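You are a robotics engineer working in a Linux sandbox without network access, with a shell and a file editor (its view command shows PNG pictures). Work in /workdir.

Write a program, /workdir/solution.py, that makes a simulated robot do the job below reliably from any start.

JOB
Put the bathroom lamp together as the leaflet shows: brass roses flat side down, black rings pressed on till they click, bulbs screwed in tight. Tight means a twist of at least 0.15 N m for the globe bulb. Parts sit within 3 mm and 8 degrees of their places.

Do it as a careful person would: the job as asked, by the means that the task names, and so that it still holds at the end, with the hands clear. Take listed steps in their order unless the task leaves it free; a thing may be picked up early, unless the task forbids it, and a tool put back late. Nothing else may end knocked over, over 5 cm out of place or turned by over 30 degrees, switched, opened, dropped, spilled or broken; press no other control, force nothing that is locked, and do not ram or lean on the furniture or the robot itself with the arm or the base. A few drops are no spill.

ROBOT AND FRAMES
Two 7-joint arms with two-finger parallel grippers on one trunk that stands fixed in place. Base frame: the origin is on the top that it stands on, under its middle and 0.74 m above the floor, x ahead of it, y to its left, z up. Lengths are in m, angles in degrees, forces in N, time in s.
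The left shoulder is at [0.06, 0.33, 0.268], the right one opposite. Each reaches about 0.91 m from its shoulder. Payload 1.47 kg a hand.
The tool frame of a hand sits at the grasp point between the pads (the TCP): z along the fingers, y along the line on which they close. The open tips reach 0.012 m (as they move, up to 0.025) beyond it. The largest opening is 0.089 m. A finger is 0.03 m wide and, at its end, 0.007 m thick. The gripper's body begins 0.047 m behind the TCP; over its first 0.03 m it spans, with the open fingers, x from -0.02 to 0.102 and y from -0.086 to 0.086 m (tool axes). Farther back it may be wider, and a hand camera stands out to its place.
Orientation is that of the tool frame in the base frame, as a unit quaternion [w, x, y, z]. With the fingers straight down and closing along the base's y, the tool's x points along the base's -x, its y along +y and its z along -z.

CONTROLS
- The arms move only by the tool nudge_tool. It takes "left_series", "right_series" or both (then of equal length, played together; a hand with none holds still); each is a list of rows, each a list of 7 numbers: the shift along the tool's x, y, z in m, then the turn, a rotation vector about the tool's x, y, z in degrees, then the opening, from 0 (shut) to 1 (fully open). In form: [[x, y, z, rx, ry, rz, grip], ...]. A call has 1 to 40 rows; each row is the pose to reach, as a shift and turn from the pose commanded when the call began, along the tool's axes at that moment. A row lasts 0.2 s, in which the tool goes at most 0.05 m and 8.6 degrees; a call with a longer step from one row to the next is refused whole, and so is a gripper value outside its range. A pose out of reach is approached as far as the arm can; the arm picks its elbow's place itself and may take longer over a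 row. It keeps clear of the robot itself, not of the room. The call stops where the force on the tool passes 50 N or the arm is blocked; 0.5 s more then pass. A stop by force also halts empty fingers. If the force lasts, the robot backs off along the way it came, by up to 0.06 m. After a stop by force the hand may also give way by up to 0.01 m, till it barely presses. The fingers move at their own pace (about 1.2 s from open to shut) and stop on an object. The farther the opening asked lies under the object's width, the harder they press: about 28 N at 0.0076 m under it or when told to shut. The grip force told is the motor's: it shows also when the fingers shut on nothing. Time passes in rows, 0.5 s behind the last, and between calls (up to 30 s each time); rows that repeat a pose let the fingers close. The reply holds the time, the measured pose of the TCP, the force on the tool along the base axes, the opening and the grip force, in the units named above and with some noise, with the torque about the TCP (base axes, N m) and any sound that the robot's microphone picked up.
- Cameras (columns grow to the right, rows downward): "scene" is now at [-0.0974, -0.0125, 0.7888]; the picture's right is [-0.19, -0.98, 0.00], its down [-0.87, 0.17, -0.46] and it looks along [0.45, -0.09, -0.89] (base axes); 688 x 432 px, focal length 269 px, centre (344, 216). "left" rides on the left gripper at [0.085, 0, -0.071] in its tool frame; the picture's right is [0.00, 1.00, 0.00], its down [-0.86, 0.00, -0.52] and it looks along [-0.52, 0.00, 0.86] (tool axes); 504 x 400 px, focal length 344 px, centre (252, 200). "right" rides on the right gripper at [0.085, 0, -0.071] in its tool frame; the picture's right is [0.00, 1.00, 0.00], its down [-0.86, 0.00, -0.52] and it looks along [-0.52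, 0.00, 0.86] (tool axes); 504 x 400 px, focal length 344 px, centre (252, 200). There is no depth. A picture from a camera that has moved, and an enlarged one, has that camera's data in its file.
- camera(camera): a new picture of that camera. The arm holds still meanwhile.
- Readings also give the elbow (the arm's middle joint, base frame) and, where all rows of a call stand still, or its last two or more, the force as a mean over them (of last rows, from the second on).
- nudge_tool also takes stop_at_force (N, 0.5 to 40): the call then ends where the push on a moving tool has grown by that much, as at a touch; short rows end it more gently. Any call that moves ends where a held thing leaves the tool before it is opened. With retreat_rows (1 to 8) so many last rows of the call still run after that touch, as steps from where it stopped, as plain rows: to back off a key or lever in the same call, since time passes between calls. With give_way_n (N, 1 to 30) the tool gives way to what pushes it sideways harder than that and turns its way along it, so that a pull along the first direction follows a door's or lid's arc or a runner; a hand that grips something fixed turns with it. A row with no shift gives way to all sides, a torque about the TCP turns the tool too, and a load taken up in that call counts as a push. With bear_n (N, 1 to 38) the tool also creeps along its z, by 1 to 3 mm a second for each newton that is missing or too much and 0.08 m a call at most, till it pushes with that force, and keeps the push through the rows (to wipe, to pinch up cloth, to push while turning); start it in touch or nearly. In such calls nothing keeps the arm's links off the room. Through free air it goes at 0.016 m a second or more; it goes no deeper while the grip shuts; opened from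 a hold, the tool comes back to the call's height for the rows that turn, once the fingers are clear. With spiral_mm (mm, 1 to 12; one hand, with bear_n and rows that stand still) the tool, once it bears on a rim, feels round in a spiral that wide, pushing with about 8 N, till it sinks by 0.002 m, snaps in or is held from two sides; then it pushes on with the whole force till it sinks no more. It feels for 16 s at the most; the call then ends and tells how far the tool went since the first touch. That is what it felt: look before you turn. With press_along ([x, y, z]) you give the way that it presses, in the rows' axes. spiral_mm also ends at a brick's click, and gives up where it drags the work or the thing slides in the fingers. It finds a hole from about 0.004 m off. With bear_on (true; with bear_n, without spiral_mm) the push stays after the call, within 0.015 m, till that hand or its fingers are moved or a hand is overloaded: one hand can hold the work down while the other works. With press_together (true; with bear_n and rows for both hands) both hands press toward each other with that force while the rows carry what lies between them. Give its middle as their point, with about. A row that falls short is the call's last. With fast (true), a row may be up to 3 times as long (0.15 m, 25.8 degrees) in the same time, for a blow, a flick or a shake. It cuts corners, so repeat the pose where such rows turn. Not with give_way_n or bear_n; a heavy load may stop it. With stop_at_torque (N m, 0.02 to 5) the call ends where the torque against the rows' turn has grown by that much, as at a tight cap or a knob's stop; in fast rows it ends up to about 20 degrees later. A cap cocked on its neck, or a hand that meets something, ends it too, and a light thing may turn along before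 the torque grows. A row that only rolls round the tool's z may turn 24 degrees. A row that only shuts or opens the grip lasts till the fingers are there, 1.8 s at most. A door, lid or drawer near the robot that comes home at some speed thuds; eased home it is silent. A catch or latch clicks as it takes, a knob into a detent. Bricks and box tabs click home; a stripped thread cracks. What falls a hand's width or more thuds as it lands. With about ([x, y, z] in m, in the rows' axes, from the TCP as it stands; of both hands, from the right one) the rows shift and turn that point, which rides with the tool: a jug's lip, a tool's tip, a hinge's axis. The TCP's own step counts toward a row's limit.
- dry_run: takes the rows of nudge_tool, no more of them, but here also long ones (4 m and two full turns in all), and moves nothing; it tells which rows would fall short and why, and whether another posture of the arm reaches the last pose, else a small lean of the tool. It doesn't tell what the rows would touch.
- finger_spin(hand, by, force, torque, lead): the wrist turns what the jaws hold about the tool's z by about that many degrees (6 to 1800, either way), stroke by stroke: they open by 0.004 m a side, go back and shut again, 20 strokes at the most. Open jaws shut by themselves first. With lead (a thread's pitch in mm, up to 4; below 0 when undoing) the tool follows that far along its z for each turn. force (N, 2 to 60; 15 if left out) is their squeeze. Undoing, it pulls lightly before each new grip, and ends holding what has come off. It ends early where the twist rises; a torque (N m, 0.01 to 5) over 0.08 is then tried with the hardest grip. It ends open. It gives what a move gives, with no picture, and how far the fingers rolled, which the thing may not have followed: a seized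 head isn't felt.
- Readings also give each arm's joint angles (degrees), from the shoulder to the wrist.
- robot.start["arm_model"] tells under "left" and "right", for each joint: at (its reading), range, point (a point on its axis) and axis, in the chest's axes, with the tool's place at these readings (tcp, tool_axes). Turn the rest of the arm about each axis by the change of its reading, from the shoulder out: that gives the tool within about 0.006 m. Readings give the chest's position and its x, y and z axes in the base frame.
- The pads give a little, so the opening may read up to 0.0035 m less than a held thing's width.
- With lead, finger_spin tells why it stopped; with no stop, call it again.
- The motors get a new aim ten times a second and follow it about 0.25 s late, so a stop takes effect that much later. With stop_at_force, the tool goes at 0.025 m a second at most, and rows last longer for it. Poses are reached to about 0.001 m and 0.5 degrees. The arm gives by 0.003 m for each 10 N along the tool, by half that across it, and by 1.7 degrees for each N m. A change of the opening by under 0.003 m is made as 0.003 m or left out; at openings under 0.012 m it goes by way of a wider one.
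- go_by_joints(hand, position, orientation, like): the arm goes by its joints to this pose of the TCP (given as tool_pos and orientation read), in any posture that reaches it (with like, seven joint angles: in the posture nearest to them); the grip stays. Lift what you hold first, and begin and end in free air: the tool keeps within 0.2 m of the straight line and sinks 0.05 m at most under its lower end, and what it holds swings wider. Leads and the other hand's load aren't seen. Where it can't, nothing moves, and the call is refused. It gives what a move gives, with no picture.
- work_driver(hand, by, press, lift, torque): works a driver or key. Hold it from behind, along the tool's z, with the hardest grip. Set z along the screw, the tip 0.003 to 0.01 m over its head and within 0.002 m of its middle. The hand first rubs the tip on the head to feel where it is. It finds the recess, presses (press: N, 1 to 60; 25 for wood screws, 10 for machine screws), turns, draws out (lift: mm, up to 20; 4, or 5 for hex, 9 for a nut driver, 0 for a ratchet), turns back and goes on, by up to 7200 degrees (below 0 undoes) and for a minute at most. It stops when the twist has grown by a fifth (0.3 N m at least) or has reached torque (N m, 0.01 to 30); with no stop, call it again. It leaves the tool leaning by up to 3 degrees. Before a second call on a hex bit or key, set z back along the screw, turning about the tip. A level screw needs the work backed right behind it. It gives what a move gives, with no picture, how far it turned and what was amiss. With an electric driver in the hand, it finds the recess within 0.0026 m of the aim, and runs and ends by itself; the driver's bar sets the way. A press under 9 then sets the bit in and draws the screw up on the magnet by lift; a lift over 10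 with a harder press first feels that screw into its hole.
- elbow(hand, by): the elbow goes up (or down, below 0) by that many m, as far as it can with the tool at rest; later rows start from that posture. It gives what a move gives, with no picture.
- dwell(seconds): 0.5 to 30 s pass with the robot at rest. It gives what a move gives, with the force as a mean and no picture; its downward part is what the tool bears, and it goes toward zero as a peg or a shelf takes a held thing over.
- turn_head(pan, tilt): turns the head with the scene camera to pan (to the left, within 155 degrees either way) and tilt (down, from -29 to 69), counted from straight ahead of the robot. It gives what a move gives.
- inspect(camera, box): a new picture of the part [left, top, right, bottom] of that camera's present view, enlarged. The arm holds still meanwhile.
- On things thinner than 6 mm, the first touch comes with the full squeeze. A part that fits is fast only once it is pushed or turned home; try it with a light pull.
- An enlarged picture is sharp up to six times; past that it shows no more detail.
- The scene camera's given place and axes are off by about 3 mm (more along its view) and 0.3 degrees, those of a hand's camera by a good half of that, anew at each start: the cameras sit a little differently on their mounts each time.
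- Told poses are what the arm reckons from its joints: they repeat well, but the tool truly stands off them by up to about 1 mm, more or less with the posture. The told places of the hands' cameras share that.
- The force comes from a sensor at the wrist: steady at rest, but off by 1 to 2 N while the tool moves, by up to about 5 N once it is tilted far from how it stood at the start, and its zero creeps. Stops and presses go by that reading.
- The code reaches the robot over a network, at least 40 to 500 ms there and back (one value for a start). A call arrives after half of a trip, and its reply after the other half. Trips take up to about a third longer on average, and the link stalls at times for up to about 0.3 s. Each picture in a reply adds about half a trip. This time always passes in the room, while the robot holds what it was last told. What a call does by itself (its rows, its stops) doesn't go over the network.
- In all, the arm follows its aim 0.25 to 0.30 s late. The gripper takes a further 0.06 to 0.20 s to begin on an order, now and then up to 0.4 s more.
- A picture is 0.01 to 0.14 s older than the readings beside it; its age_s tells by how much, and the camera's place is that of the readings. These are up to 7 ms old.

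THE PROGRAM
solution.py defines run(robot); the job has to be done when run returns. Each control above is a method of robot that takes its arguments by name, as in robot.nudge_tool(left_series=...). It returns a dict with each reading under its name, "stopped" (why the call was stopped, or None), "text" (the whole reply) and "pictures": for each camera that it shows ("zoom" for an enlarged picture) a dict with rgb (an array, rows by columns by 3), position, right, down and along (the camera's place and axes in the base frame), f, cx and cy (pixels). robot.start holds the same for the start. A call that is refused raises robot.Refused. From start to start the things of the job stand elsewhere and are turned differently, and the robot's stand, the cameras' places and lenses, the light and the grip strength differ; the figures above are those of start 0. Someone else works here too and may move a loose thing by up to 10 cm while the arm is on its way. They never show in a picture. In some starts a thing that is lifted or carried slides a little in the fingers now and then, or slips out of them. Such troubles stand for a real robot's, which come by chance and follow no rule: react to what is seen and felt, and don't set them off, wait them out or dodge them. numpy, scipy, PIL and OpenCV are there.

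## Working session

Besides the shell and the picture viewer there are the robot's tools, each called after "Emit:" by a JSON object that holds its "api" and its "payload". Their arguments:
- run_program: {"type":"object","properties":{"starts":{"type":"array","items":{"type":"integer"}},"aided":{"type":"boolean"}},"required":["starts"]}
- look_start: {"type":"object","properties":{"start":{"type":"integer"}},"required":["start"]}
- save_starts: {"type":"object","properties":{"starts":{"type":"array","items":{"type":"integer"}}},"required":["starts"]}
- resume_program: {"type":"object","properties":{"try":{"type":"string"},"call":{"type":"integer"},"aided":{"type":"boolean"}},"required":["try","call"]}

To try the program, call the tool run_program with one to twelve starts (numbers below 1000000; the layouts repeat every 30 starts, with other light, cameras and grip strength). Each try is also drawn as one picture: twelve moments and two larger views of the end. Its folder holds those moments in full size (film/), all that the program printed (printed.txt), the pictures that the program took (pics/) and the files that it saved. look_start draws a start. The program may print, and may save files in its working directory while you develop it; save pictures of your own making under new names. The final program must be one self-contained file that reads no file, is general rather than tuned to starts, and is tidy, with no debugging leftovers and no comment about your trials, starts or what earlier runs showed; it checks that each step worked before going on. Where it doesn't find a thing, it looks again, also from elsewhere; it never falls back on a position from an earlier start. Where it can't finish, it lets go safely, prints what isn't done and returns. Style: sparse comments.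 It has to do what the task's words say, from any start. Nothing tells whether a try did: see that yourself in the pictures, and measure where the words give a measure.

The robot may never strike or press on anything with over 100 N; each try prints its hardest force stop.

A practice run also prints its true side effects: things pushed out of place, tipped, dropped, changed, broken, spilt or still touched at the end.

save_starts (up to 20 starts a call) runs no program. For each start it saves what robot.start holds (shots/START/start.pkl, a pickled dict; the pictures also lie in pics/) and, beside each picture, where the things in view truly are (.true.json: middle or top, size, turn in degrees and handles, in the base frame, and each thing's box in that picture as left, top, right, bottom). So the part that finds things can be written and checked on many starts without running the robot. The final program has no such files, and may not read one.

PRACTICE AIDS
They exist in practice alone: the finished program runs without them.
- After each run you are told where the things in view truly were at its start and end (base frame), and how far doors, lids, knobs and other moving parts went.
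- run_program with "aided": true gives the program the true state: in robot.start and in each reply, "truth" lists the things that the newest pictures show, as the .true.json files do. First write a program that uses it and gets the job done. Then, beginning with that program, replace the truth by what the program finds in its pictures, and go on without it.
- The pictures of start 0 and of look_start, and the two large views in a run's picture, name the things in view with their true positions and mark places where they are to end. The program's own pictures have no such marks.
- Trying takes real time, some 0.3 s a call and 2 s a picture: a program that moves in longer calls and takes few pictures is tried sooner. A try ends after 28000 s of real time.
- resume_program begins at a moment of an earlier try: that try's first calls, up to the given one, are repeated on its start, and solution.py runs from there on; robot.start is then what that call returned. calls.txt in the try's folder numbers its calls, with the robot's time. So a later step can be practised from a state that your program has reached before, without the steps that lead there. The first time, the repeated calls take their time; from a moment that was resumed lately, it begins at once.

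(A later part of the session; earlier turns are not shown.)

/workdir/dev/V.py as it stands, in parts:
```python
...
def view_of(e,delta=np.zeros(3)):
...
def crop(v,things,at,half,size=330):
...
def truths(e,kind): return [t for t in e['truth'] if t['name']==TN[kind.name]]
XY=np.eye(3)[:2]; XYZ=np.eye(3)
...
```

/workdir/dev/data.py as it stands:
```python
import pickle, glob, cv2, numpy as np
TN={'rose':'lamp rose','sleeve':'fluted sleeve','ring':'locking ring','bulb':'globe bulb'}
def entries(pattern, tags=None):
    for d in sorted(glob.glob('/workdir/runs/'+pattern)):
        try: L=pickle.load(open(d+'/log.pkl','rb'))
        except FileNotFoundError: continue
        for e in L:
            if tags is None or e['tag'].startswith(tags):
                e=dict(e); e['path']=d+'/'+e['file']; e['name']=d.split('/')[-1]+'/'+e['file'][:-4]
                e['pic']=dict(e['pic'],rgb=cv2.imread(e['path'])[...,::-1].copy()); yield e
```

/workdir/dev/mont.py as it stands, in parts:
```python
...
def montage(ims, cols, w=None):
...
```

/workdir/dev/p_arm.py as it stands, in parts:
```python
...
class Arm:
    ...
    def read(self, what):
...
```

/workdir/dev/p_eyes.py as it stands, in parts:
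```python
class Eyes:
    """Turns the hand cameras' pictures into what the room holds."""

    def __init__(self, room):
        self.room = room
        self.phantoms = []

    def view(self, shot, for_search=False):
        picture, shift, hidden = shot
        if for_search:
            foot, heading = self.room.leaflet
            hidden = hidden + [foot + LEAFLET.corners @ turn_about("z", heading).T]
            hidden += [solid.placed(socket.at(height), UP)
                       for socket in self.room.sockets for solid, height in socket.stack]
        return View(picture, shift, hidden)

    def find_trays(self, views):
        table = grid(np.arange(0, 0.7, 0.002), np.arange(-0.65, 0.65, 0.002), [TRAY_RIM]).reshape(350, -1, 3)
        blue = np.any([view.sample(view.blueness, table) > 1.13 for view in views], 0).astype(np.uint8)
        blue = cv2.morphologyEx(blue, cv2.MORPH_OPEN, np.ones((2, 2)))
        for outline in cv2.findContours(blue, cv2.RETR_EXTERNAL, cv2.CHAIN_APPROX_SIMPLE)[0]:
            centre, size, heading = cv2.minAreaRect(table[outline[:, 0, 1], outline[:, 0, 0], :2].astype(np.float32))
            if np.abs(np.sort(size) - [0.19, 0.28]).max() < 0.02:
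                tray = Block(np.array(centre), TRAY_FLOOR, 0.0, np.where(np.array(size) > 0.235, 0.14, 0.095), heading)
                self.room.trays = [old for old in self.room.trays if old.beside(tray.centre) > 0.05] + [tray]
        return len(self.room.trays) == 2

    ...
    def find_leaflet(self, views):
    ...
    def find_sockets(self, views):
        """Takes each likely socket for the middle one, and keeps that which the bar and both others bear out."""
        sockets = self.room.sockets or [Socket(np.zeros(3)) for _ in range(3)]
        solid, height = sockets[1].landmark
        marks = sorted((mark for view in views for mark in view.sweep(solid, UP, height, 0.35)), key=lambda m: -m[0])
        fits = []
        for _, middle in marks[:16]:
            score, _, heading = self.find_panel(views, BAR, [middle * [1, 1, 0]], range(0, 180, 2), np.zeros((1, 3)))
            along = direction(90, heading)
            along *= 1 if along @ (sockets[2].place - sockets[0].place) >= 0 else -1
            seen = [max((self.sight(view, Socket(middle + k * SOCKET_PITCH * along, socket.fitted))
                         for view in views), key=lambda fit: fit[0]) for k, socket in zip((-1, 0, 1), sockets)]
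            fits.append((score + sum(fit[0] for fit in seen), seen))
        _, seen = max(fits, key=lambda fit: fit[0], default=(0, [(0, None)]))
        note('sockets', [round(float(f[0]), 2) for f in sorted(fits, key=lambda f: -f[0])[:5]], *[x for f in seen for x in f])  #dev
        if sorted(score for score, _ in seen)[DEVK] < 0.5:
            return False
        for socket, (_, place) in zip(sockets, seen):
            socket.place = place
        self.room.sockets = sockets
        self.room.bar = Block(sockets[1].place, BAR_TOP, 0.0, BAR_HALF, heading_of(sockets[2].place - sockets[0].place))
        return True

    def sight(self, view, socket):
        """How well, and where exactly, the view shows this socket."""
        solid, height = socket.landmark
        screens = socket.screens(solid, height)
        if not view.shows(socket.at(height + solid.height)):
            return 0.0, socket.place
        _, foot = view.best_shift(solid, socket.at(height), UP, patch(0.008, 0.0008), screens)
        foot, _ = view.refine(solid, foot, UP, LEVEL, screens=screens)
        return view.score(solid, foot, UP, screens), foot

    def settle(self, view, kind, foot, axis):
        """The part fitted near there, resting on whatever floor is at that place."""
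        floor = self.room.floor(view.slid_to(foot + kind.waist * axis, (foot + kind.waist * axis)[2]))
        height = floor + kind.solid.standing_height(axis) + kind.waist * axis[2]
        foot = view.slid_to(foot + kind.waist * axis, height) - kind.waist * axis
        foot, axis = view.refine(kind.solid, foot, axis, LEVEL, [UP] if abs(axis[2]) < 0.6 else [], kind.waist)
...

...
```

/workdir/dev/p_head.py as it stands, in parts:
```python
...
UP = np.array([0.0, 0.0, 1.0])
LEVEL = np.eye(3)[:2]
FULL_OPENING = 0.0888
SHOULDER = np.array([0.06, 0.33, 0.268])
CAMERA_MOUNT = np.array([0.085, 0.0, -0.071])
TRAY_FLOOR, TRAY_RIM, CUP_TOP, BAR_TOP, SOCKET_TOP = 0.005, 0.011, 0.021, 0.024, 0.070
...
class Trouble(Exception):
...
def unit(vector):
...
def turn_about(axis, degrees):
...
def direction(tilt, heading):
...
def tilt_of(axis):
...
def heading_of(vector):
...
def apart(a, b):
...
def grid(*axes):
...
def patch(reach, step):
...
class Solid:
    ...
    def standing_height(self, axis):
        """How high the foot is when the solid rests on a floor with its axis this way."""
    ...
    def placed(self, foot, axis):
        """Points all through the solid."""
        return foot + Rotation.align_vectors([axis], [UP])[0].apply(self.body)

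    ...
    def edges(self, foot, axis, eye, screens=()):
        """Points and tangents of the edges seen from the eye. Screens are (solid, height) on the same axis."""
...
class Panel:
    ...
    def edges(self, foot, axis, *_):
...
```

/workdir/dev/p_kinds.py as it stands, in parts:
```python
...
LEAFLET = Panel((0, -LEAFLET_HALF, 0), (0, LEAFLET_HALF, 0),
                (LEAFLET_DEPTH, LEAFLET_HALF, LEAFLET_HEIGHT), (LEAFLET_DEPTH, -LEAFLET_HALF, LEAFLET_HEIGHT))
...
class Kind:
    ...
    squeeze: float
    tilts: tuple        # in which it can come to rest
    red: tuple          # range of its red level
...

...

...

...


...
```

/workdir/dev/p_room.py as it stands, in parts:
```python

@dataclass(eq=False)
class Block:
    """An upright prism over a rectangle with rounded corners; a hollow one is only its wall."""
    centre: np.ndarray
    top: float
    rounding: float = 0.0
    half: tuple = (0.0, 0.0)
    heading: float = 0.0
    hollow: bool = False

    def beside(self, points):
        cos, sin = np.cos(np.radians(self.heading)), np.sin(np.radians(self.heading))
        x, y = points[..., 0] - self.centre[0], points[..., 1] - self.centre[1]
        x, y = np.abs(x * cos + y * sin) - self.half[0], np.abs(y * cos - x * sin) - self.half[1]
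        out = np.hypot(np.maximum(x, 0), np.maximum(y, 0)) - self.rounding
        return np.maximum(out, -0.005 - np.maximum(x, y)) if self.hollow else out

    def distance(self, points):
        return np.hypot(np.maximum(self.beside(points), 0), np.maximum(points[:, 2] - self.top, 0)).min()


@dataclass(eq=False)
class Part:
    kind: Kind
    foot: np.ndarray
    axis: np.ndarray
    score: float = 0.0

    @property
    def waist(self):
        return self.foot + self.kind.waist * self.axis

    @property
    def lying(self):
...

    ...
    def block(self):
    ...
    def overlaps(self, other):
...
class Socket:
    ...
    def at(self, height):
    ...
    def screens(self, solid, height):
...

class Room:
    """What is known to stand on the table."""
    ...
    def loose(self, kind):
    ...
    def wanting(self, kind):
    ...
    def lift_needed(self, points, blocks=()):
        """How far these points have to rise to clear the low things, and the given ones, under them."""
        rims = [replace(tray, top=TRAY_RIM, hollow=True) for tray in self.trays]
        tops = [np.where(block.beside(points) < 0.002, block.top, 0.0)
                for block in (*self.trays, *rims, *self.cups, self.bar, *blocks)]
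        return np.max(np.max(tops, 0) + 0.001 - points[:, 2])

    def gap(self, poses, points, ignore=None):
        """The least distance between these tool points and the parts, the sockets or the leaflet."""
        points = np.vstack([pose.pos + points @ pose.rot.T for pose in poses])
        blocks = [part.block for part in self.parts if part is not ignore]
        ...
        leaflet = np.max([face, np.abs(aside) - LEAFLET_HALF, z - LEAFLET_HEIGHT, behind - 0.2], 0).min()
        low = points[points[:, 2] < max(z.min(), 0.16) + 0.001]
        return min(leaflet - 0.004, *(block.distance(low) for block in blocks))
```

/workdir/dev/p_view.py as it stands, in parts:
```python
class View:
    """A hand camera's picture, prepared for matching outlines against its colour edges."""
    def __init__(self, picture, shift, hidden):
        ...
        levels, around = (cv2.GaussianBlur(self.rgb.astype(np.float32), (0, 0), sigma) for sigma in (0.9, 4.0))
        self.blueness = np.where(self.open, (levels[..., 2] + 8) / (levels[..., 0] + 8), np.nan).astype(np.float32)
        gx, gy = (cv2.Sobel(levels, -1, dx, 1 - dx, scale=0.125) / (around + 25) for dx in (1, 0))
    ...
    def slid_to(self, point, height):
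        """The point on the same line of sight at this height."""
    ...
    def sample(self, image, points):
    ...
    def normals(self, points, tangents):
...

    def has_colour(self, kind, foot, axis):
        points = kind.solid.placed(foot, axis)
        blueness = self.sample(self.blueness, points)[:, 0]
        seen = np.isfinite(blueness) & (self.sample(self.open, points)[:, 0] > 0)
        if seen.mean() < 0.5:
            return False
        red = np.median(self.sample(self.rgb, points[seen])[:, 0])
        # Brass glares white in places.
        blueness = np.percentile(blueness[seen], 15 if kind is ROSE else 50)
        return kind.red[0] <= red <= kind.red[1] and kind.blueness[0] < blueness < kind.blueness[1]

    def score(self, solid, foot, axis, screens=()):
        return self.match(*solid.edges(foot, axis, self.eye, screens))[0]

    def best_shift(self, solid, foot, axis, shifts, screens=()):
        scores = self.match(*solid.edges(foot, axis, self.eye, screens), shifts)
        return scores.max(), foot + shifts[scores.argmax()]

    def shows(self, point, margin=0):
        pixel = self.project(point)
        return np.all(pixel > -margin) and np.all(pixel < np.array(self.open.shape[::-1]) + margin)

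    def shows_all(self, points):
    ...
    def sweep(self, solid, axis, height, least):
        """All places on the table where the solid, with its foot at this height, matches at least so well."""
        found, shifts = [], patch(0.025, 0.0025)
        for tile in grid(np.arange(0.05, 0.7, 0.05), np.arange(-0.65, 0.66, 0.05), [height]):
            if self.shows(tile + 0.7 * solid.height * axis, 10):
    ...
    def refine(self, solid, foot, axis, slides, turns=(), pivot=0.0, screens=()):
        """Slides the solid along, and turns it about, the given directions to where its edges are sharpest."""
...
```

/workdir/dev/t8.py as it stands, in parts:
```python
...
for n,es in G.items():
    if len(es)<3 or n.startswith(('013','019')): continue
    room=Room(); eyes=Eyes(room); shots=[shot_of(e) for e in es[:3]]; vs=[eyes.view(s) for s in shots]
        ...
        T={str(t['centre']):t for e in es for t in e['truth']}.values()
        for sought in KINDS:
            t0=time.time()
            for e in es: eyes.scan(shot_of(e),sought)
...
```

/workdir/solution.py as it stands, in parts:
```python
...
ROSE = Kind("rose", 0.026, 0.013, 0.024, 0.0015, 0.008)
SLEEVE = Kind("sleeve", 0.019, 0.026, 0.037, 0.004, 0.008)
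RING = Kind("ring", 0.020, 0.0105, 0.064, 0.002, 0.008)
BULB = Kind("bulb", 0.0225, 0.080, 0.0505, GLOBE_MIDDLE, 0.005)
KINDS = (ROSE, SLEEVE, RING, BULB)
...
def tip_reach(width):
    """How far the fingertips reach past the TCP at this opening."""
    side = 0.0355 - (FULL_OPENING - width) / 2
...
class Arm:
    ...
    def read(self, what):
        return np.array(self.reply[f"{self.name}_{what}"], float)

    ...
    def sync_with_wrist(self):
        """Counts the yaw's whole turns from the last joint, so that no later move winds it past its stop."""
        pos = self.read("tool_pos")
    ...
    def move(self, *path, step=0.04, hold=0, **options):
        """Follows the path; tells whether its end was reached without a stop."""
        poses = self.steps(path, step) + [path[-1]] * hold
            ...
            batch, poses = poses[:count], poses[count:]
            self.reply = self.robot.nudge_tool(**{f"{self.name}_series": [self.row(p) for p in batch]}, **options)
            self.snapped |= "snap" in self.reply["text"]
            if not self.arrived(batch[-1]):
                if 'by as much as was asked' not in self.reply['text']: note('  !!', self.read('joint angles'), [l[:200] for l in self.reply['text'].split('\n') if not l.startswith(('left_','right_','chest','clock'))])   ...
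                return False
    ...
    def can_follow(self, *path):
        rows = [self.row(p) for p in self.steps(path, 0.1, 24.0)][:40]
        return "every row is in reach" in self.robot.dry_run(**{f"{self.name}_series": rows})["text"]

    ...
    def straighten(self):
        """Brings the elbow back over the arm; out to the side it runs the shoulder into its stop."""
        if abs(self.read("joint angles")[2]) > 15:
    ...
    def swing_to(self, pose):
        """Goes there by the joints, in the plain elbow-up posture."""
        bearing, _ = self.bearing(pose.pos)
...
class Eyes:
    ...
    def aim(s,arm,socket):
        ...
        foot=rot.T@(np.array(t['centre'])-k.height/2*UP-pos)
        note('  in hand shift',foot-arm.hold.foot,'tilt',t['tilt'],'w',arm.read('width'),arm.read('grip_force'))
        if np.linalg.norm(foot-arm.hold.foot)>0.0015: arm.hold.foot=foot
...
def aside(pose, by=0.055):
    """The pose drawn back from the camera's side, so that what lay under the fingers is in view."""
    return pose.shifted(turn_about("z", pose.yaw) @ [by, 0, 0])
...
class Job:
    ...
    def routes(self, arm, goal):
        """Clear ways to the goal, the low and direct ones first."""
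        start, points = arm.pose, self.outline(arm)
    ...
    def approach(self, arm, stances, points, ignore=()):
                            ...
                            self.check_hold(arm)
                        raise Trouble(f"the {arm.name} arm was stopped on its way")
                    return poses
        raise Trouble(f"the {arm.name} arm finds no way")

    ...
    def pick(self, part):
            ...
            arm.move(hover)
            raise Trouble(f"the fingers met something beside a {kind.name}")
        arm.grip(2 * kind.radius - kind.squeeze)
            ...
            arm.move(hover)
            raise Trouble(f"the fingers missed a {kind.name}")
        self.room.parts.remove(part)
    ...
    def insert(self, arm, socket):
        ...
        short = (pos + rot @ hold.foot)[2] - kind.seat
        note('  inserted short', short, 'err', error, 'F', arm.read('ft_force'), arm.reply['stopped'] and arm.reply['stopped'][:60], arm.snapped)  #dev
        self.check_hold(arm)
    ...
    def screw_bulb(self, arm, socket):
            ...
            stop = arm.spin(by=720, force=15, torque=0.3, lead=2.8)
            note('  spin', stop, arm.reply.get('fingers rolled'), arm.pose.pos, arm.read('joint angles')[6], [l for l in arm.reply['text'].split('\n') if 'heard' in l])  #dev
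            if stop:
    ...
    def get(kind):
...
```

```bash
cd /workdir/dev; python3 - <<'E'
from V import *
ims=[]
for e in entries('018_start29','survey'):
    v=view_of(e)
    for t in truths(e,ROSE):
        if t['tilt']>170 and v.shows(np.array(t['centre'])): ims.append(crop(v,[],t['centre'],0.06,240))
ims=ims[:3]
for e in entries('019*','flipped_'):
    v=view_of(e); ims.append(crop(v,[],[*e['pos'][:2],0.01],0.05,240))
for e in entries('020*','survey'):
    if int(e['file'][1:4])>=19:
        v=view_of(e)
        for t in e['truth']:
            if 60<t['tilt']<100 and v.shows(np.array(t['centre']),-10): ims.append(crop(v,[],t['centre'],0.07,240))
print(len(ims)); cv2.imwrite('a.png',montage(ims[:12],6))
E
```

```text
10
```

View /workdir/dev/a.png

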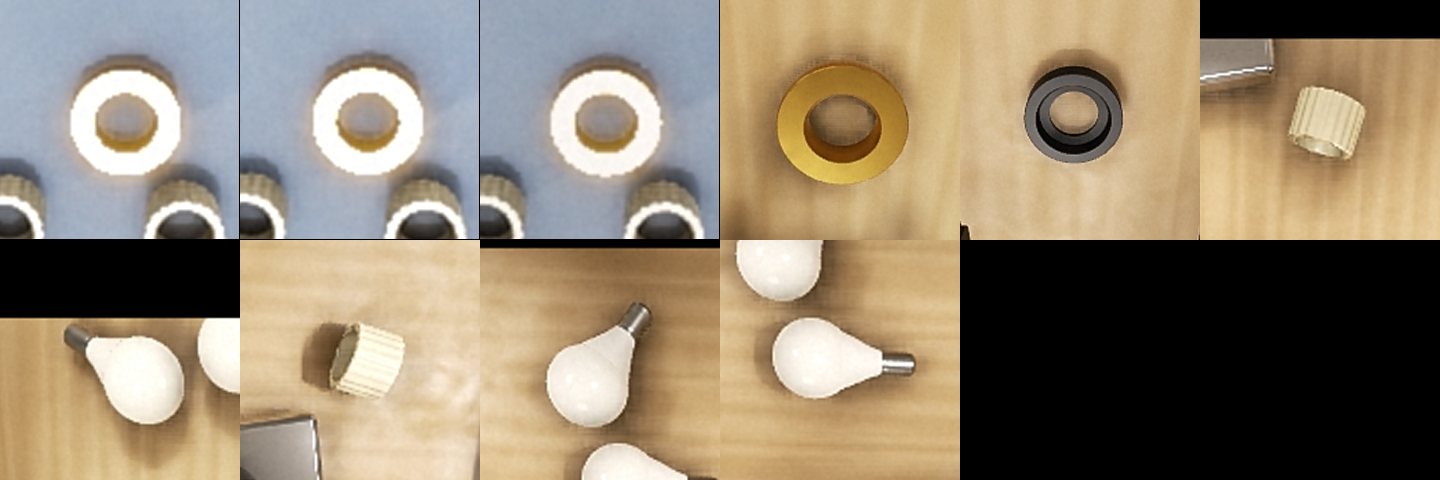

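```bash
cd /workdir/dev; python3 - <<'E'
s=open('p_view.py').read()
a=s.index('    def has_colour'); b=s.index('    def best_shift')
s=s[:a]+'''    def has_colour(self, kind, foot, axis):
        points = kind.solid.placed(foot, axis)
        red, blueness = self.sample(self.rgb, points)[:, 0], self.sample(self.blueness, points)[:, 0]
        seen = np.isfinite(blueness) & (self.sample(self.open, points)[:, 0] > 0)
        fits = (kind.red[0] <= red) & (red <= kind.red[1]) & (kind.blueness[0] < blueness) & (blueness < kind.blueness[1])
        glare = (red > 235) & (kind is ROSE)
        return seen.mean() > 0.5 and (fits | glare)[seen].mean() > (0.85 if kind is BULB else 0.5)

    def score(self, solid, foot, axis, screens=()):
        """As match, but for the worst-borne-out direction of edges, so that a straight edge can't pass for a part."""
        points, tangents = solid.edges(foot, axis, self.eye, screens)
        if len(points) < 8:
            return 0.0
        nx, ny = self.normals(points, tangents)
        doubled = np.c_[nx * nx - ny * ny, 2 * nx * ny]
        angles = np.arange(8) * np.pi / 4
        weights = 1 + np.c_[np.cos(angles), np.sin(angles)] @ doubled.T
        agreement = weights @ (self.sample(self.field, points) * doubled).sum(1)
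        return np.min(agreement / np.maximum(weights @ self.sample(self.open, points)[:, 0], 0.7 * weights.sum(1)))

'''+s[b:]
s=s.replace("np.where(self.open, (levels[..., 2] + 8) / (levels[..., 0] + 8), np.nan).astype(np.float32)","np.where(self.open, (levels[..., 2] + 8) / (levels[..., 0] + 8), np.float32(np.nan))")
open('p_view.py','w').write(s)
s=open('p_head.py').read()
s=s.replace('''        return foot + Rotation.align_vectors([axis], [UP])[0].apply(self.body)''','''        return foot + self.body @ (turn_about("z", heading_of(axis)) @ turn_about("y", tilt_of(axis))).T''')
open('p_head.py','w').write(s)
s=open('t8.py').read()
s=s.replace("for sought in KINDS:\n            t0=time.time()","for sought in ([ROSE,RING] if k==9 else [SLEEVE,BULB]):\n            t0=time.time(); room.parts=[]").replace("n.startswith(('013','019'))","n.startswith(('013','019')) or not any(a in n for a in sys.argv[1:])")
open('t8.py','w').write(s)
E
(timeout 500 python3 t8.py 012 start18 start29 | grep -v '^leaflet' > o1.txt &  timeout 500 python3 t8.py start22 start3 020 | grep -v '^leaflet' > o2.txt; wait); cat o1.txt o2.txt | cut -c1-420
```

```text
sockets [5.01, 3.51, 3.22, 3.1, 3.1] 0.8689 [0.2943, -0.1977, 0.024] 0.8883 [0.3097, -0.0887, 0.024] 0.8353 [0.3253, 0.0195, 0.024]
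012_start6 (True, np.True_, True) rose 0.89 0.88 0.84 | sleeve 0.81 0.77 0.76 | ring 0.86 0.85 0.82 | bulb 0.74 0.72 0.68 4.8 2.6 7.8
sockets [5.03, 3.43, 3.39, 2.63, 2.57] 0.8867 [0.3088, -0.0217, 0.024] 0.8716 [0.2456, 0.0698, 0.024] 0.8592 [0.1825, 0.1615, 0.024]
018_start18 (True, np.True_, True) rose 0.95 0.93 0.90 | sleeve 0.84 0.83 0.81 | ring 0.80(d5) 0.80(d6) 0.79 | bulb 0.94 0.94 0.94 4.3 2.2 7.3
sockets [4.51, 4.5, 3.84, 3.84, 2.14] 0.0 [0.1429, 0.0859, 0.024] 0.8799 [0.2415, 0.1383, 0.024] 0.8796 [0.3373, 0.1902, 0.024]
018_start29 (True, np.True_, True) rose 0.95 0.90 0.90 | sleeve 0.82 0.79 0.77 | ring 0.85 0.84 0.83 | bulb 0.95 0.95 0.95 4.5 2.5 8.8
   rose rose 0.86 0.55(tilt 180 vs 0)(d7) | sleeve 0.78 0.64 | ring 0.84 0.84 0.83 | bulb 0.95 0.95 0.95 76s
   ring rose 0.88(tilt 0 vs 180) 0.57 | sleeve 0.78 0.64 | ring 0.84 0.84 0.83 | bulb 0.95 0.95 0.95 78s
sockets [3.42, 2.65, 2.57, 2.4, 1.63] 0.0 [0.1583, -0.0677, 0.024] 0.822 [0.2443, -0.0003, 0.024] 0.7948 [0.3303, 0.0665, 0.024]
018_start22 (True, np.True_, True) rose 0.94 0.85 0.85 | sleeve 0.87 0.86 0.82 | ring 0.88 0.83 0.78 | bulb 0.92 0.89 0.82 4.9 2.6 8.1
sockets [5.44, 5.42, 3.79, 3.72, 3.04] 0.8623 [0.2358, -0.2319, 0.024] 0.9115 [0.2842, -0.1344, 0.024] 0.8727 [0.3303, -0.0346, 0.024]
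018_start3 (True, np.True_, True) rose 0.91 0.84 0.82 | sleeve 0.82 0.78 0.76 | ring 0.84 0.81 0.81 | bulb 0.72 0.72 0.70 4.3 2.3 7.3
sockets [5.04, 3.21, 3.06, 2.76, 2.73] 0.9047 [0.406, -0.1459, 0.024] 0.8415 [0.3898, -0.0379, 0.024] 0.7791 [0.3736, 0.0704, 0.024]
020_start17 (True, np.True_, True) rose 0.91 0.87 0.85 | sleeve 0.89 0.87 0.83 | ring 0.87 0.85 0.78 | bulb 0.92 0.89 MISS[0.487, -0.399]/0 4.5 2.4 8.6
   sleeve rose 0.87 0.87 0.84 | sleeve 0.85 0.82 0.57 | ring 0.89 0.86 0.78 | bulb 0.92 MISS[0.201, -0.124]/74 MISS[0.271, -0.1]/74 45s
   bulb rose 0.87 0.87 0.84 | sleeve 0.85 0.82 MISS[0.3, 0.144]/90 | ring 0.89 0.86 0.78 | bulb 0.92 0.82 0.78 62s
```

```bash
cd /workdir/dev; cat > t9.py <<'E'
from V import *
def fit(v,k,at,floor,axis,free=False):
    f=np.array([*at[:2],floor+k.solid.standing_height(axis)])
    s,f=v.best_shift(k.solid,f,axis,patch(.012,.001)); f,a=v.refine(k.solid,f,axis,XYZ if free else XY)
    return v.score(k.solid,f,a),f,a
print('close look: up / flipped / free dz / tilt, score with tilt')
for k in (ROSE,RING,SLEEVE):
    o=[]
    for e in entries('01[389]*',('pick_'+k.name,'flipped_'+k.name)):
        v=view_of(e); fl='flipped' in e['tag']; at=e['pos'] if fl else e['at']; floor=0 if fl else .005
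        if not any(apart(np.array(t['centre']),at)<.01 for t in truths(e,k)): continue
        u=fit(v,k,at,floor,UP); d=fit(v,k,at,floor,-UP); b=max(u,d,key=lambda x:x[0])
        f,a=v.refine(k.solid,b[1],b[2],XYZ,XY,k.waist); 
        o.append('%s%.2f/%.2f dz%+.1f t%.0f %.2f'%('FLIP ' if fl else '',u[0],d[0],1000*(fit(v,k,at,floor,b[2],True)[1][2]-b[1][2]),tilt_of(a*b[2][2]),v.score(k.solid,f,a)))
    print(k.name,' | '.join(o))
print('in hand: prior score / fit shift / tilt / score / flipped score')
for k in KINDS:
    o=[]
    for e in entries('01[38]*','aim_'+k.name):
        v=View(e['pic'],np.zeros(3),[]); R=e['rot']; f0=e['pos']+R@e['hold'][0]
        sh=grid(*[np.arange(-.012,.0121,.001),np.arange(-.002,.0021,.001),np.arange(-.012,.0121,.001)])@R.T
        r=[]
        for a in (UP,-UP)[:1+(k in(ROSE,RING))]:
            s,f=v.best_shift(k.solid,f0+(a[2]<0)*k.height*UP,a,sh); f,_=v.refine(k.solid,f,a,XYZ); r.append((v.score(k.solid,f,a),f))
        f2,a=v.refine(k.solid,r[0][1],UP,XYZ,XY,k.waist)
        o.append('%s %.2f t%.0f %.2f f%.2f'%(((r[0][1]-f0)@R*1000).round(1).tolist(),r[0][0],tilt_of(a),v.score(k.solid,f2,a),r[-1][0]))
    print(k.name,' | '.join(o[:9]))
print('seated: present score,dz / next kind absent score')
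for i,k in enumerate(KINDS):
    o=[]
    for e in entries('01[38]*','check_'+k.name):
        v=view_of(e); s=Socket(e['at'],list(KINDS[:i])); sc,s.place=Eyes(Room()).sight(v,Socket(e['at'],list(KINDS[:i+(k is not BULB)]))); r=[]
        for kk in KINDS[i:i+2]:
            c=[]
            for z in np.arange(kk.seat-.002,.075,.004):
                c.append(v.best_shift(kk.solid,s.at(z),UP,grid([0],[0],np.arange(-.002,.002,.0005)),s.screens(kk.solid,z)))
            f=max(c,key=lambda x:x[0])[1]; f,_=v.refine(kk.solid,f,UP,XYZ,screens=s.screens(kk.solid,f[2]))
            r.append('%.2f%s %+.1f d%.1f'%(v.score(kk.solid,f,UP,s.screens(kk.solid,f[2])),'c' if v.has_colour(kk,f,UP) else '-',(f[2]-kk.seat)*1000,1000*apart(f,s.place))); s.fitted.append(kk)
        o.append('(%.2f) '%sc+' / '.join(r))
    print(k.name,' | '.join(o[:8]))
E
timeout 550 python3 t9.py
```

```text
close look: up / flipped / free dz / tilt, score with tilt
rose 0.88/0.81 dz+7.1 t2 0.92 | 0.84/0.76 dz+6.6 t0 0.86 | 0.82/0.76 dz+5.7 t0 0.86 | 0.87/0.80 dz+7.2 t2 0.91 | 0.85/0.79 dz+7.1 t1 0.88 | 0.87/0.85 dz+7.3 t0 0.91 | 0.83/0.75 dz+5.9 t1 0.87 | 0.87/0.84 dz+7.5 t0 0.91 | 0.93/0.75 dz+0.9 t2 0.92 | 0.89/0.72 dz+0.6 t1 0.89 | 0.92/0.76 dz+1.1 t2 0.91 | 0.88/0.66 dz+0.8 t0 0.88 | 0.91/0.77 dz-0.2 t2 0.90 | 0.88/0.72 dz-0.9 t1 0.88 | 0.93/0.83 dz+1.0 t0 0.93 | 0.88/0.71 dz+2.7 t1 0.89 | 0.89/0.69 dz+2.0 t1 0.90 | 0.89/0.72 dz+1.9 t2 0.89 | 0.85/0.73 dz+2.7 t2 0.85 | 0.92/0.75 dz+3.3 t1 0.92 | FLIP 0.53/0.78 dz+5.1 t1 0.87
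ring 0.80/0.53 dz+7.3 t3 0.90 | 0.81/0.52 dz+7.3 t1 0.87 | 0.81/0.49 dz+6.3 t2 0.88 | 0.87/0.53 dz+4.5 t1 0.90 | 0.87/0.50 dz+4.3 t1 0.90 | 0.89/0.52 dz+2.4 t0 0.89 | 0.83/0.52 dz+7.8 t5 0.89 | 0.83/0.51 dz+7.2 t1 0.90 | 0.85/0.51 dz+10.1 t17 0.89 | 0.85/0.50 dz+6.5 t2 0.91
sleeve 0.70/0.69 dz+5.8 t1 0.78 | 0.77/0.77 dz+5.0 t1 0.81 | 0.63/0.62 dz+4.7 t1 0.76 | 0.78/0.78 dz+5.6 t1 0.82 | 0.77/0.76 dz+5.0 t1 0.85 | 0.82/0.83 dz-1.4 t0 0.85 | 0.83/0.82 dz-1.1 t1 0.82 | 0.75/0.74 dz-0.8 t0 0.73 | 0.83/0.83 dz+0.8 t1 0.83 | 0.80/0.81 dz+0.7 t1 0.80 | 0.74/0.74 dz+0.6 t0 0.75
in hand: prior score / fit shift / tilt / score / flipped score
rose [4.3, -0.9, -1.5] 0.88 t0 0.86 f0.53 | [3.6, -1.3, -6.1] 0.86 t1 0.81 f0.49 | [3.1, -0.9, -5.5] 0.84 t0 0.85 f0.54 | [3.8, -0.7, -5.9] 0.88 t1 0.82 f0.53 | [4.1, -1.0, -5.8] 0.87 t1 0.82 f0.52 | [4.4, -1.0, -6.0] 0.81 t1 0.77 f0.54 | [0.8, -0.0, 1.2] 0.80 t1 0.78 f0.40 | [0.5, -0.0, 0.6] 0.84 t1 0.83 f0.58 | [0.9, 0.1, 1.7] 0.79 t1 0.79 f0.54
sleeve [2.5, -1.3, -3.7] 0.64 t1 0.65 f0.64 | [2.6, -1.4, -3.3] 0.65 t0 0.65 f0.65 | [4.5, -1.3, 1.8] 0.61 t1 0.62 f0.61 | [2.1, -1.1, -3.9] 0.70 t0 0.70 f0.70 | [2.8, -1.3, -3.6] 0.74 t1 0.78 f0.74 | [-0.6, 0.1, 2.2] 0.66 t1 0.66 f0.66 | [-0.5, -0.2, 1.7] 0.77 t0 0.75 f0.77 | [-0.4, 0.2, 2.7] 0.75 t0 0.75 f0.75 | [-0.8, -0.9, -0.7] 0.53 t0 0.55 f0.53
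ring [0.6, -1.6, -3.8] 0.63 t0 0.63 f0.30 | [0.5, -1.6, -2.7] 0.73 t1 0.74 f0.41 | [0.6, -2.1, -2.0] 0.71 t0 0.71 f0.33 | [-0.6, 0.4, -0.2] 0.82 t0 0.82 f0.41 | [-0.6, 0.8, -0.8] 0.78 t0 0.78 f0.39 | [1.2, 0.5, -0.9] 0.60 t0 0.61 f0.28 | [0.5, -1.4, -3.6] 0.75 t1 0.75 f0.33 | [1.1, -1.4, -3.7] 0.84 t0 0.83 f0.39 | [2.4, -1.4, -3.5] 0.75 t0 0.76 f0.51
bulb [0.9, -2.1, -2.2] 0.69 t0 0.70 f0.69 | [1.0, -1.9, -2.3] 0.68 t1 0.69 f0.68 | [-0.2, -1.6, -0.9] 0.73 t2 0.72 f0.73 | [-0.7, 0.8, 0.4] 0.69 t1 0.78 f0.69 | [0.7, 0.6, 0.8] 0.86 t1 0.83 f0.86 | [-1.0, 0.6, 1.7] 0.77 t0 0.78 f0.77
seated: present score,dz / next kind absent score
rose (0.66) 0.83c +8.6 d4.8 / 0.52- -8.0 d4.3 | (0.85) 0.88c +8.8 d5.1 / 0.14- -5.7 d1.2 | (0.90) 0.87c +6.8 d5.3 / 0.28- -2.7 d7.4 | (0.72) 0.80c +7.8 d3.9 / 0.53- -3.9 d9.1 | (0.77) 0.84c +8.5 d5.1 / 0.54- -11.1 d3.0 | (0.88) 0.87c +8.7 d5.3 / 0.49- -20.6 d4.4 | (0.94) 0.88c +2.7 d1.2 / 0.01- -4.6 d2.0 | (0.94) 0.89c +1.8 d1.1 / 0.50- -6.4 d4.5
sleeve (0.68) 0.71c +5.7 d3.9 / 0.24- -1.9 d2.1 | (0.80) 0.76c +5.8 d4.0 / 0.25- +0.3 d3.2 | (0.78) 0.74c +5.1 d4.5 / 0.22- -3.5 d1.4 | (0.74) 0.69c +5.6 d3.8 / 0.27- -1.9 d1.1 | (0.86) 0.77c -2.5 d1.6 / 0.27c -5.1 d2.4 | (0.89) 0.69c -2.1 d0.6 / 0.30- +4.1 d4.8 | (0.84) 0.81c -1.1 d0.6 / 0.13- -8.2 d5.2 | (0.86) 0.70c +1.2 d1.6 / 0.12c -7.5 d7.4
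ring (0.67) 0.81c +4.7 d2.9 / 0.10- -4.4 d0.9 | (0.74) 0.82c +4.1 d2.5 / 0.12- -5.1 d0.5 | (0.78) 0.86c +4.4 d2.7 / 0.08- -10.3 d2.7 | (0.79) 0.81c +2.4 d1.5 / 0.04- -2.9 d2.0 | (0.85) 0.87c +2.2 d1.3 / 0.08- -4.3 d1.0 | (0.78) 0.79c +1.6 d1.4 / 0.01- +14.8 d2.5 | (0.71) 0.83c +4.9 d2.9 / 0.05- -2.8 d1.6 | (0.71) 0.78c +4.5 d2.5 / -0.01- +14.4 d1.2
bulb (0.66) 0.06- -3.6 d0.2 | (0.25) 0.90c +3.8 d1.3 | (0.32) 0.84- +11.9 d1.8 | (0.25) 0.95c +4.5 d1.5 | (0.31) 0.94c +0.3 d0.3 | (0.27) 0.95c +0.2 d0.3 | (0.36) 0.89c +8.2 d0.6 | (0.23) 0.96c +0.2 d0.3
```

```bash
cd /workdir/dev; sed -n 1,42p e9.py | cut -c1-220; grep -n "spin" ../runs/018_start22/out.txt | head -4 | cut -c1-260
```

```text
def run(robot):
    job=Job(robot); job.survey(); L,R=job.arms
    def say(a,t): note(t,a.name,a.reply['clock'],a.read('tool_pos'),a.read('joint angles'),a.read('ft_force'),a.read('width'),[l[:150] for l in a.reply['text'].split('\n') if not l.startswith(('left_','right_','chest','c
    for kind,spot in ((ROSE,(0.25,0.12)),(RING,(0.25,-0.14))):
        A=job.pick(max((p for p in job.room.parts if p.kind is kind),key=lambda p:p.foot[0])); B=L if A is R else R
        M=np.array([0.32,0,0.22])
        centre=A.hold.foot-[0,0,kind.height/2]
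        pa=Pose(M,90.*A.side,90.,45.*A.side); pa=pa.shifted(-pa.rot@centre)
        pb=Pose(M,90.*B.side,90.,45.*A.side); pb=pb.shifted(-pb.rot@centre)
        note('axes',pa.rot[:,1]@pb.rot[:,1],pa.rot[:,0],pb.rot[:,0])
        A.move(A.pose.at_height(0.22),Pose(np.array([0.32,0.15*A.side,0.22]),90.*A.side),pa,hold=1); say(A,'giver')
        B.opening=2*kind.radius+0.016
        B.move(Pose(np.array([0.32,0.3*B.side,0.22]),90.*B.side),pb.shifted([0,0.08*B.side,0]),hold=1); say(B,'taker')
        pic,_=snap(B,'under_'+kind.name); zoom(B,pic,M,0.034,'underz_'+kind.name)
        pic,_=snap(A,'held_'+kind.name); zoom(A,pic,M,0.034,'heldz_'+kind.name)
        B.move(pb,step=0.01,hold=1,stop_at_force=8); say(B,'in')
        B.grip(2*kind.radius-kind.squeeze); say(B,'shut')
        A.grip(2*kind.radius+0.016); say(A,'open'); hold=A.hold; A.hold=None
        A.move(pa.shifted([0,0.08*A.side,0]),Pose(np.array([0.32,0.3*A.side,0.22]),90.*A.side)); say(A,'back')
        job.park(A)
        B.move(Pose(np.array([0.32,0.15*B.side,0.22]),90.*B.side),hold=1); say(B,'down')
        pic,t=snap(B,'held_'+kind.name); note([(x['centre'],x['tilt']) for x in t if x['name']==TN[kind.name]])
        g=hold.pose(np.array([*spot,0.0]),90.*B.side)
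        B.move(g.at_height(0.15),g.shifted(0.02*UP)); B.move(g,step=0.003,stop_at_force=5); B.grip(2*kind.radius+0.016); B.move(g.shifted(0.09*UP),hold=1); say(B,'put')
        pic,t=snap(B,'flipped_'+kind.name); zoom(B,pic,g.pos,0.04,'flippedz_'+kind.name)
        job.active=B
    for kind in (SLEEVE,BULB):
        A=job.pick(max((p for p in job.room.parts if p.kind is kind),key=lambda p:p.foot[0])); B=L if A is R else R
        pa=Pose(np.array([0.32,0,0.22]),0.)
        A.move(A.pose.at_height(0.22),pa,hold=1); say(A,'giver')
        mid=pa.pos+pa.rot@(A.hold.foot-[0,0,kind.height/2])
        pb=Pose(mid+[0,0.2*B.side,0],90.*B.side,121.); pb=pb.shifted(-pb.rot@CAMERA_MOUNT)
        B.move(Pose(np.array([0.32,0.3*B.side,0.22]),90.*B.side),Pose(pb.pos,pb.yaw,60),hold=1); say(B,'looker')
        pb=Pose(mid+[0,0.2*B.side,0],90.*B.side,59.); pb=Pose(pb.pos,pb.yaw,121.)
        B.move(pb.shifted(-pb.rot@CAMERA_MOUNT),hold=1); say(B,'looker')
        A.move(Pose(pa.pos,90.*A.side*0+(-90. if A is R else 90.)),hold=1)
        pic,_=snap(B,'side_'+kind.name); zoom(B,pic,mid,0.05,'sidez_'+kind.name)
        B.move(Pose(np.array([0.32,0.3*B.side,0.22]),90.*B.side)); job.park(B)
        g=Pose(np.array([0.27,0.17*A.side+0.03*A.side,0.06]),90.*A.side,50.)
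        A.move(g.at_height(0.2),g,hold=1); A.grip(0.07); A.hold=None; A.move(Pose(g.pos+0.08*UP,g.yaw),hold=10)
        pic,t=snap(A,'lying_'+kind.name); note([(x['centre'],x['tilt']) for x in t if x['name']==TN[kind.name]])
    job.survey()
121:  spin None 720.0 [0.3309, 0.0668, 0.1183] 137.1 []
122:  spin the twist at the wrist rose to the torque asked for 336.0 [0.3307, 0.0668, 0.1155] 93.7 []
133:  spin None 720.0 [0.2427, -0.0004, 0.12] 132.9 []
134:  spin the twist at the wrist rose to the torque asked for 360.0 [0.2428, -0.0009, 0.1178] 85.2 []
```

```bash
cd /workdir/dev; cat > p_arm.py <<'E'


def tip_reach(width):
    """How far the fingertips reach past the TCP at this opening."""
    side = 0.0355 - (FULL_OPENING - width) / 2
    return np.sqrt(0.055 ** 2 - side ** 2) - 0.030


def box_points(*spans, step=0.015):
    return grid(*[np.linspace(a, b, 1 + int(np.ceil((b - a) / step))) for a, b in spans])


def finger_boxes(opening):
    """Boxes (x, y, z spans in the tool frame) that hold one finger and its knuckle."""
    tip, pad = tip_reach(opening), opening / 2
    return [((-0.016, 0.016), (pad, pad + 0.011), (tip - 0.045, tip - 0.015)),
            ((-0.016, 0.016), (pad, pad + 0.034), (tip - 0.07, tip - 0.045)),
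            ((-0.0155, 0.0155), (pad, pad + 0.008), (tip - 0.015, tip))]


@lru_cache
def hand_points(opening, shut_to=None):
    """Points that fill the fingers, on their way from one opening to the other, the body, camera and wrist."""
    shut_to = shut_to or opening
    half = [box_points(*box) for box in finger_boxes(opening)[:2]]
    half += [box_points((-0.0155, 0.0155), (shut_to / 2, opening / 2 + 0.008), [tip_reach(shut_to)] * 2, step=0.008),
             box_points((-0.02, 0.02), (0, 0.086), (-0.11, -0.052), step=0.022),
             box_points((0.02, 0.104), (0, 0.026), (-0.1, -0.044)),
             box_points((-0.045, 0.045), (0.02, 0.055), (-0.25, -0.08), step=0.025)]
    return np.vstack([*half, np.vstack(half) * [1, -1, 1]])


@dataclass(frozen=True, eq=False)
class Pose:
    """A TCP place with the fingers down, leaning about the closing axis (camera up) and canted sideways."""
    pos: np.ndarray
    yaw: float
    lean: float = 0.0
    cant: float = 0.0

    @property
    def angles(self):
        return np.array([self.yaw, self.lean, self.cant])

    @cached_property
    def rot(self):
        return Rotation.from_euler("ZYX", self.angles + [0, 180, 0], degrees=True).as_matrix()

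    def place(self, points):
        return self.pos + points @ self.rot.T

    def shifted(self, by):
        return replace(self, pos=self.pos + by)

    def about(self, point):
        """The pose that has this point of the tool where this one has the TCP."""
        return self.shifted(-self.rot @ point)

    def at_height(self, z):
        return self.shifted((z - self.pos[2]) * UP)

    def towards(self, other, part):
        return Pose(self.pos + part * (other.pos - self.pos), *(self.angles + part * (other.angles - self.angles)))

    def twist_from(self, rot):
        return np.degrees(Rotation.from_matrix(rot.T @ self.rot).magnitude())


class Arm:
    def __init__(self, robot, name):
        self.robot, self.name = robot, name
        self.side = 1 if name == "left" else -1
        self.shoulder = SHOULDER * [1, self.side, 1]
        self.mount_error = np.zeros(3)
        self.reply = robot.start
        self.opening = FULL_OPENING
        self.hold = None
        self.snapped = False
        self.sync_with_wrist()

    def read(self, what):
        return np.array(self.reply[f"{self.name}_{what}"], float)

    def measured(self):
        w, x, y, z = self.read("orientation")
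        return self.read("tool_pos"), Rotation.from_quat([x, y, z, w]).as_matrix()

    def resync(self, poses):
        """Goes on from where the tool really is, which is near one of these poses."""
        pos, self.rot = self.measured()
        self.pose = replace(min(poses, key=lambda pose: pose.twist_from(self.rot)), pos=pos)

    def sync_with_wrist(self):
        """Counts the yaw's whole turns from the last joint, so that no later move winds it past its stop."""
        pos, rot = self.measured()
        yaw = heading_of(rot[:, 1]) - 90
        rough = self.bearing(pos) + self.side * (self.read("joint angles")[6] + 180)
        self.resync([Pose(pos, yaw + 360 * round((rough - yaw) / 360))])

    def bearing(self, place):
        return heading_of(place - self.shoulder)

    def yaws(self, place):
        """The yaws that the last joint allows at this place."""
        return [self.bearing(place) + self.side * turn for turn in range(25, 340, 10)]

    def wrist_room(self, pose):
        """The wrist's distance from the shoulder; the elbow can't fold it under about 0.135 m."""
        along = pose.rot[:, 2]
        flange = pose.pos - 0.2467 * along - self.shoulder
        outward = flange * [1, 1, 0]
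        return np.linalg.norm(flange - 0.076 * unit(outward - along * (outward @ along)))

    def row(self, pose):
        shift = self.rot.T @ (pose.pos - self.pose.pos)
        turn = Rotation.from_matrix(self.rot.T @ pose.rot).as_rotvec(degrees=True)
        return [float(v) for v in (*shift, *turn, np.clip(self.opening / FULL_OPENING, 0, 1))]

    def steps(self, path, step, turn=7.5):
        poses, last = [], self.pose
        for goal in path:
            angle = np.abs(goal.angles - last.angles).sum()
            count = int(np.ceil(max(np.linalg.norm(goal.pos - last.pos) / step, angle / turn, 1)))
            poses += [last.towards(goal, k / count) for k in range(1, count + 1)]
            last = goal
        return poses

    def move(self, *path, step=0.04, rest=0, **options):
        """Follows the path; tells whether its end was reached without a stop."""
        twist = self.pose.twist_from(self.rot)
        poses = [self.pose] * int(0.8 < twist < 8) + self.steps(path, step) + [path[-1]] * rest
        while poses:
            count = 1
            while count < min(len(poses), 40) and np.abs(poses[count].angles - self.pose.angles).sum() < 150:
                count += 1
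            batch, poses = poses[:count], poses[count:]
            self.reply = self.robot.nudge_tool(**{f"{self.name}_series": [self.row(p) for p in batch]}, **options)
            self.snapped |= "snap" in self.reply["text"]
            if not self.arrived([self.pose, *batch]):
                if 'by as much as was asked' not in self.reply['text']: note('  !!', self.read('joint angles'), [l[:200] for l in self.reply['text'].split('\n') if not l.startswith(('left_','right_','chest','clock'))])  #dev
                return False
        return True

    def arrived(self, poses):
        self.pose, self.rot = poses[-1], poses[-1].rot
        pos, rot = self.measured()
        miss = np.linalg.norm(pos - self.pose.pos) - 0.0005 * np.linalg.norm(self.read("ft_force"))
        twist = self.pose.twist_from(rot)
        if self.reply["stopped"] or miss > 0.0025 or twist > 1.5:
            self.resync([a.towards(b, part) for a, b in zip(poses, poses[1:]) for part in np.linspace(0, 1, 11)])
        return not self.reply["stopped"] and miss < 0.006 and twist < 3

    def can_follow(self, *path):
        rows = [self.row(p) for p in self.steps(path, 0.1, 24.0)][:40]
        return "every row is in reach" in self.robot.dry_run(**{f"{self.name}_series": rows})["text"]

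    def grip(self, opening):
        self.opening = opening
        return self.move(self.pose)

    def grips(self, kind):
        return abs(self.read("width") - 2 * kind.radius + 0.0008) < 0.003

    def spin(self, **options):
        self.reply = self.robot.finger_spin(hand=self.name, **options)
        self.opening = float(self.read("width"))
        self.sync_with_wrist()
        return self.reply["stopped"] or ""

    def straighten(self):
        """Brings the elbow back over the arm; out to the side it runs the shoulder into its stop."""
        if abs(self.read("joint angles")[2]) > 15:
            self.reply = self.robot.elbow(hand=self.name, by=0.3)
            self.resync([self.pose])

    def swing_to(self, pose):
        """Goes there by the joints, in the plain elbow-up posture."""
        bearing = self.bearing(pose.pos)
        like = [-self.side * bearing, -35, 0, 130, 0, 80, self.side * (pose.yaw - bearing) - 180]
        x, y, z, w = Rotation.from_matrix(pose.rot).as_quat()
        self.reply = self.robot.go_by_joints(hand=self.name, position=[float(v) for v in pose.pos],
                                             orientation=[float(v) for v in (w, x, y, z)],
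                                             like=[float(v) for v in like])
        return self.arrived([self.pose, pose])

    def shoot(self):
        reply = self.robot.camera(camera=self.name)
        dev_save(self, reply)  #dev
        return Shot(self, reply["pictures"][self.name], *self.measured(), float(self.read("width")))


@dataclass
class Shot:
    """A hand camera's picture with the hand's state at that moment."""
    arm: Arm
    picture: dict
    pos: np.ndarray
    rot: np.ndarray
    width: float

    def view(self, hidden=(), past_fingers=True):
        fingers = [self.pos + (grid(*box) * [1, side, 1]) @ self.rot.T
                   for box in finger_boxes(self.width) for side in (1, -1) if past_fingers]
        return View(self.picture, self.rot @ self.arm.mount_error, [*fingers, *hidden])
E
python3 - <<'E'
s=open('p_room.py').read()
a=s.index('class Room:')
s=s[:a]+'''@dataclass(eq=False)
class Hold:
    """A part in the hand: its foot and axis in the tool frame, and the pose in which it was taken."""
    kind: Kind
    foot: np.ndarray
    axis: np.ndarray
    taken: Pose

    @property
    def waist(self):
        return self.foot + self.kind.waist * self.axis

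    @property
    def slant(self):
        return tilt_of(-self.axis)

    @property
    def flipped(self):
        return self.slant > 130

    def pose(self, foot, yaw):
        """The tool's pose that stands the part upright at this place."""
        x, y, z = self.axis
        return Pose(foot, yaw, np.degrees(np.arcsin(x)), np.degrees(np.arctan2(-y, -z))).about(self.foot)

    def points(self):
        across = unit(np.cross(self.axis, [0, 1, 0]))
        rim = [np.cos(a) * across + np.sin(a) * np.cross(self.axis, across) for a in np.arange(10) * np.pi / 5]
        return self.foot + np.array([r * out + z * self.axis for r, z in self.kind.solid.section for out in rim])


'''+s[a:]
s=s.replace('''        return np.max(np.max(tops, 0) + 0.001 - points[:, 2])''','''        return np.max(np.max(tops, 0) + 0.001 - points[:, 2])''')
s=s.replace("points = np.vstack([pose.pos + points @ pose.rot.T for pose in poses])","points = np.vstack([pose.place(points) for pose in poses])")
s=s.replace('''        """How far these points have to rise to clear the low things, and the given ones, under them."""
''','''        """How far these points have to rise to clear the low things, and the given ones, under them."""
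        points = points[points[:, 2] < points[:, 2].min() + 0.06]
''')
s=s.replace("        low = points[points[:, 2] < max(z.min(), 0.16) + 0.001]\n","        low = points[z < max(z.min(), 0.16) + 0.001]\n")
open('p_room.py','w').write(s)

s=open('p_view.py').read()
s=s.replace("(0.85 if kind is BULB else 0.5)","(0.75 if kind is BULB else 0.5)")
s=s.replace("for tile in grid(np.arange(0.05, 0.7, 0.05)","for tile in grid(np.arange(0.0, 0.7, 0.05)")
open('p_view.py','w').write(s)

s=open('p_kinds.py').read()
s=s.replace('''    @property
    def rests(self):
        headings = range(0, 180 if self is SLEEVE else 360, 12)
        return [direction(tilt, heading) for tilt in self.tilts for heading in (headings if tilt % 180 else [0])]
''','''    def rests(self, count):
        """Its axis in the likeliest ways to lie."""
        headings = range(0, 180 if self is SLEEVE else 360, 12)
        return [direction(tilt, heading) for tilt in self.tilts[:count] for heading in (headings if tilt % 180 else [0])]
''').replace("# in which it can come to rest","# in which it can come to rest, the likeliest first")
open('p_kinds.py','w').write(s)

s=open('p_eyes.py').read()
a=s.index('    def view(self'); b=s.index('    def find_trays')
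s=s[:a]+s[b:]
s=s.replace("if sorted(score for score, _ in seen)[DEVK] < 0.5:","if min(score for score, _ in seen) < 0.5:")
s=s.replace("patch(0.008, 0.0008), screens)","patch(0.012, 0.0008), screens)")
a=s.index('    def settle(self')
s=s[:a]+'''    def calibrate(self, shots, socket):
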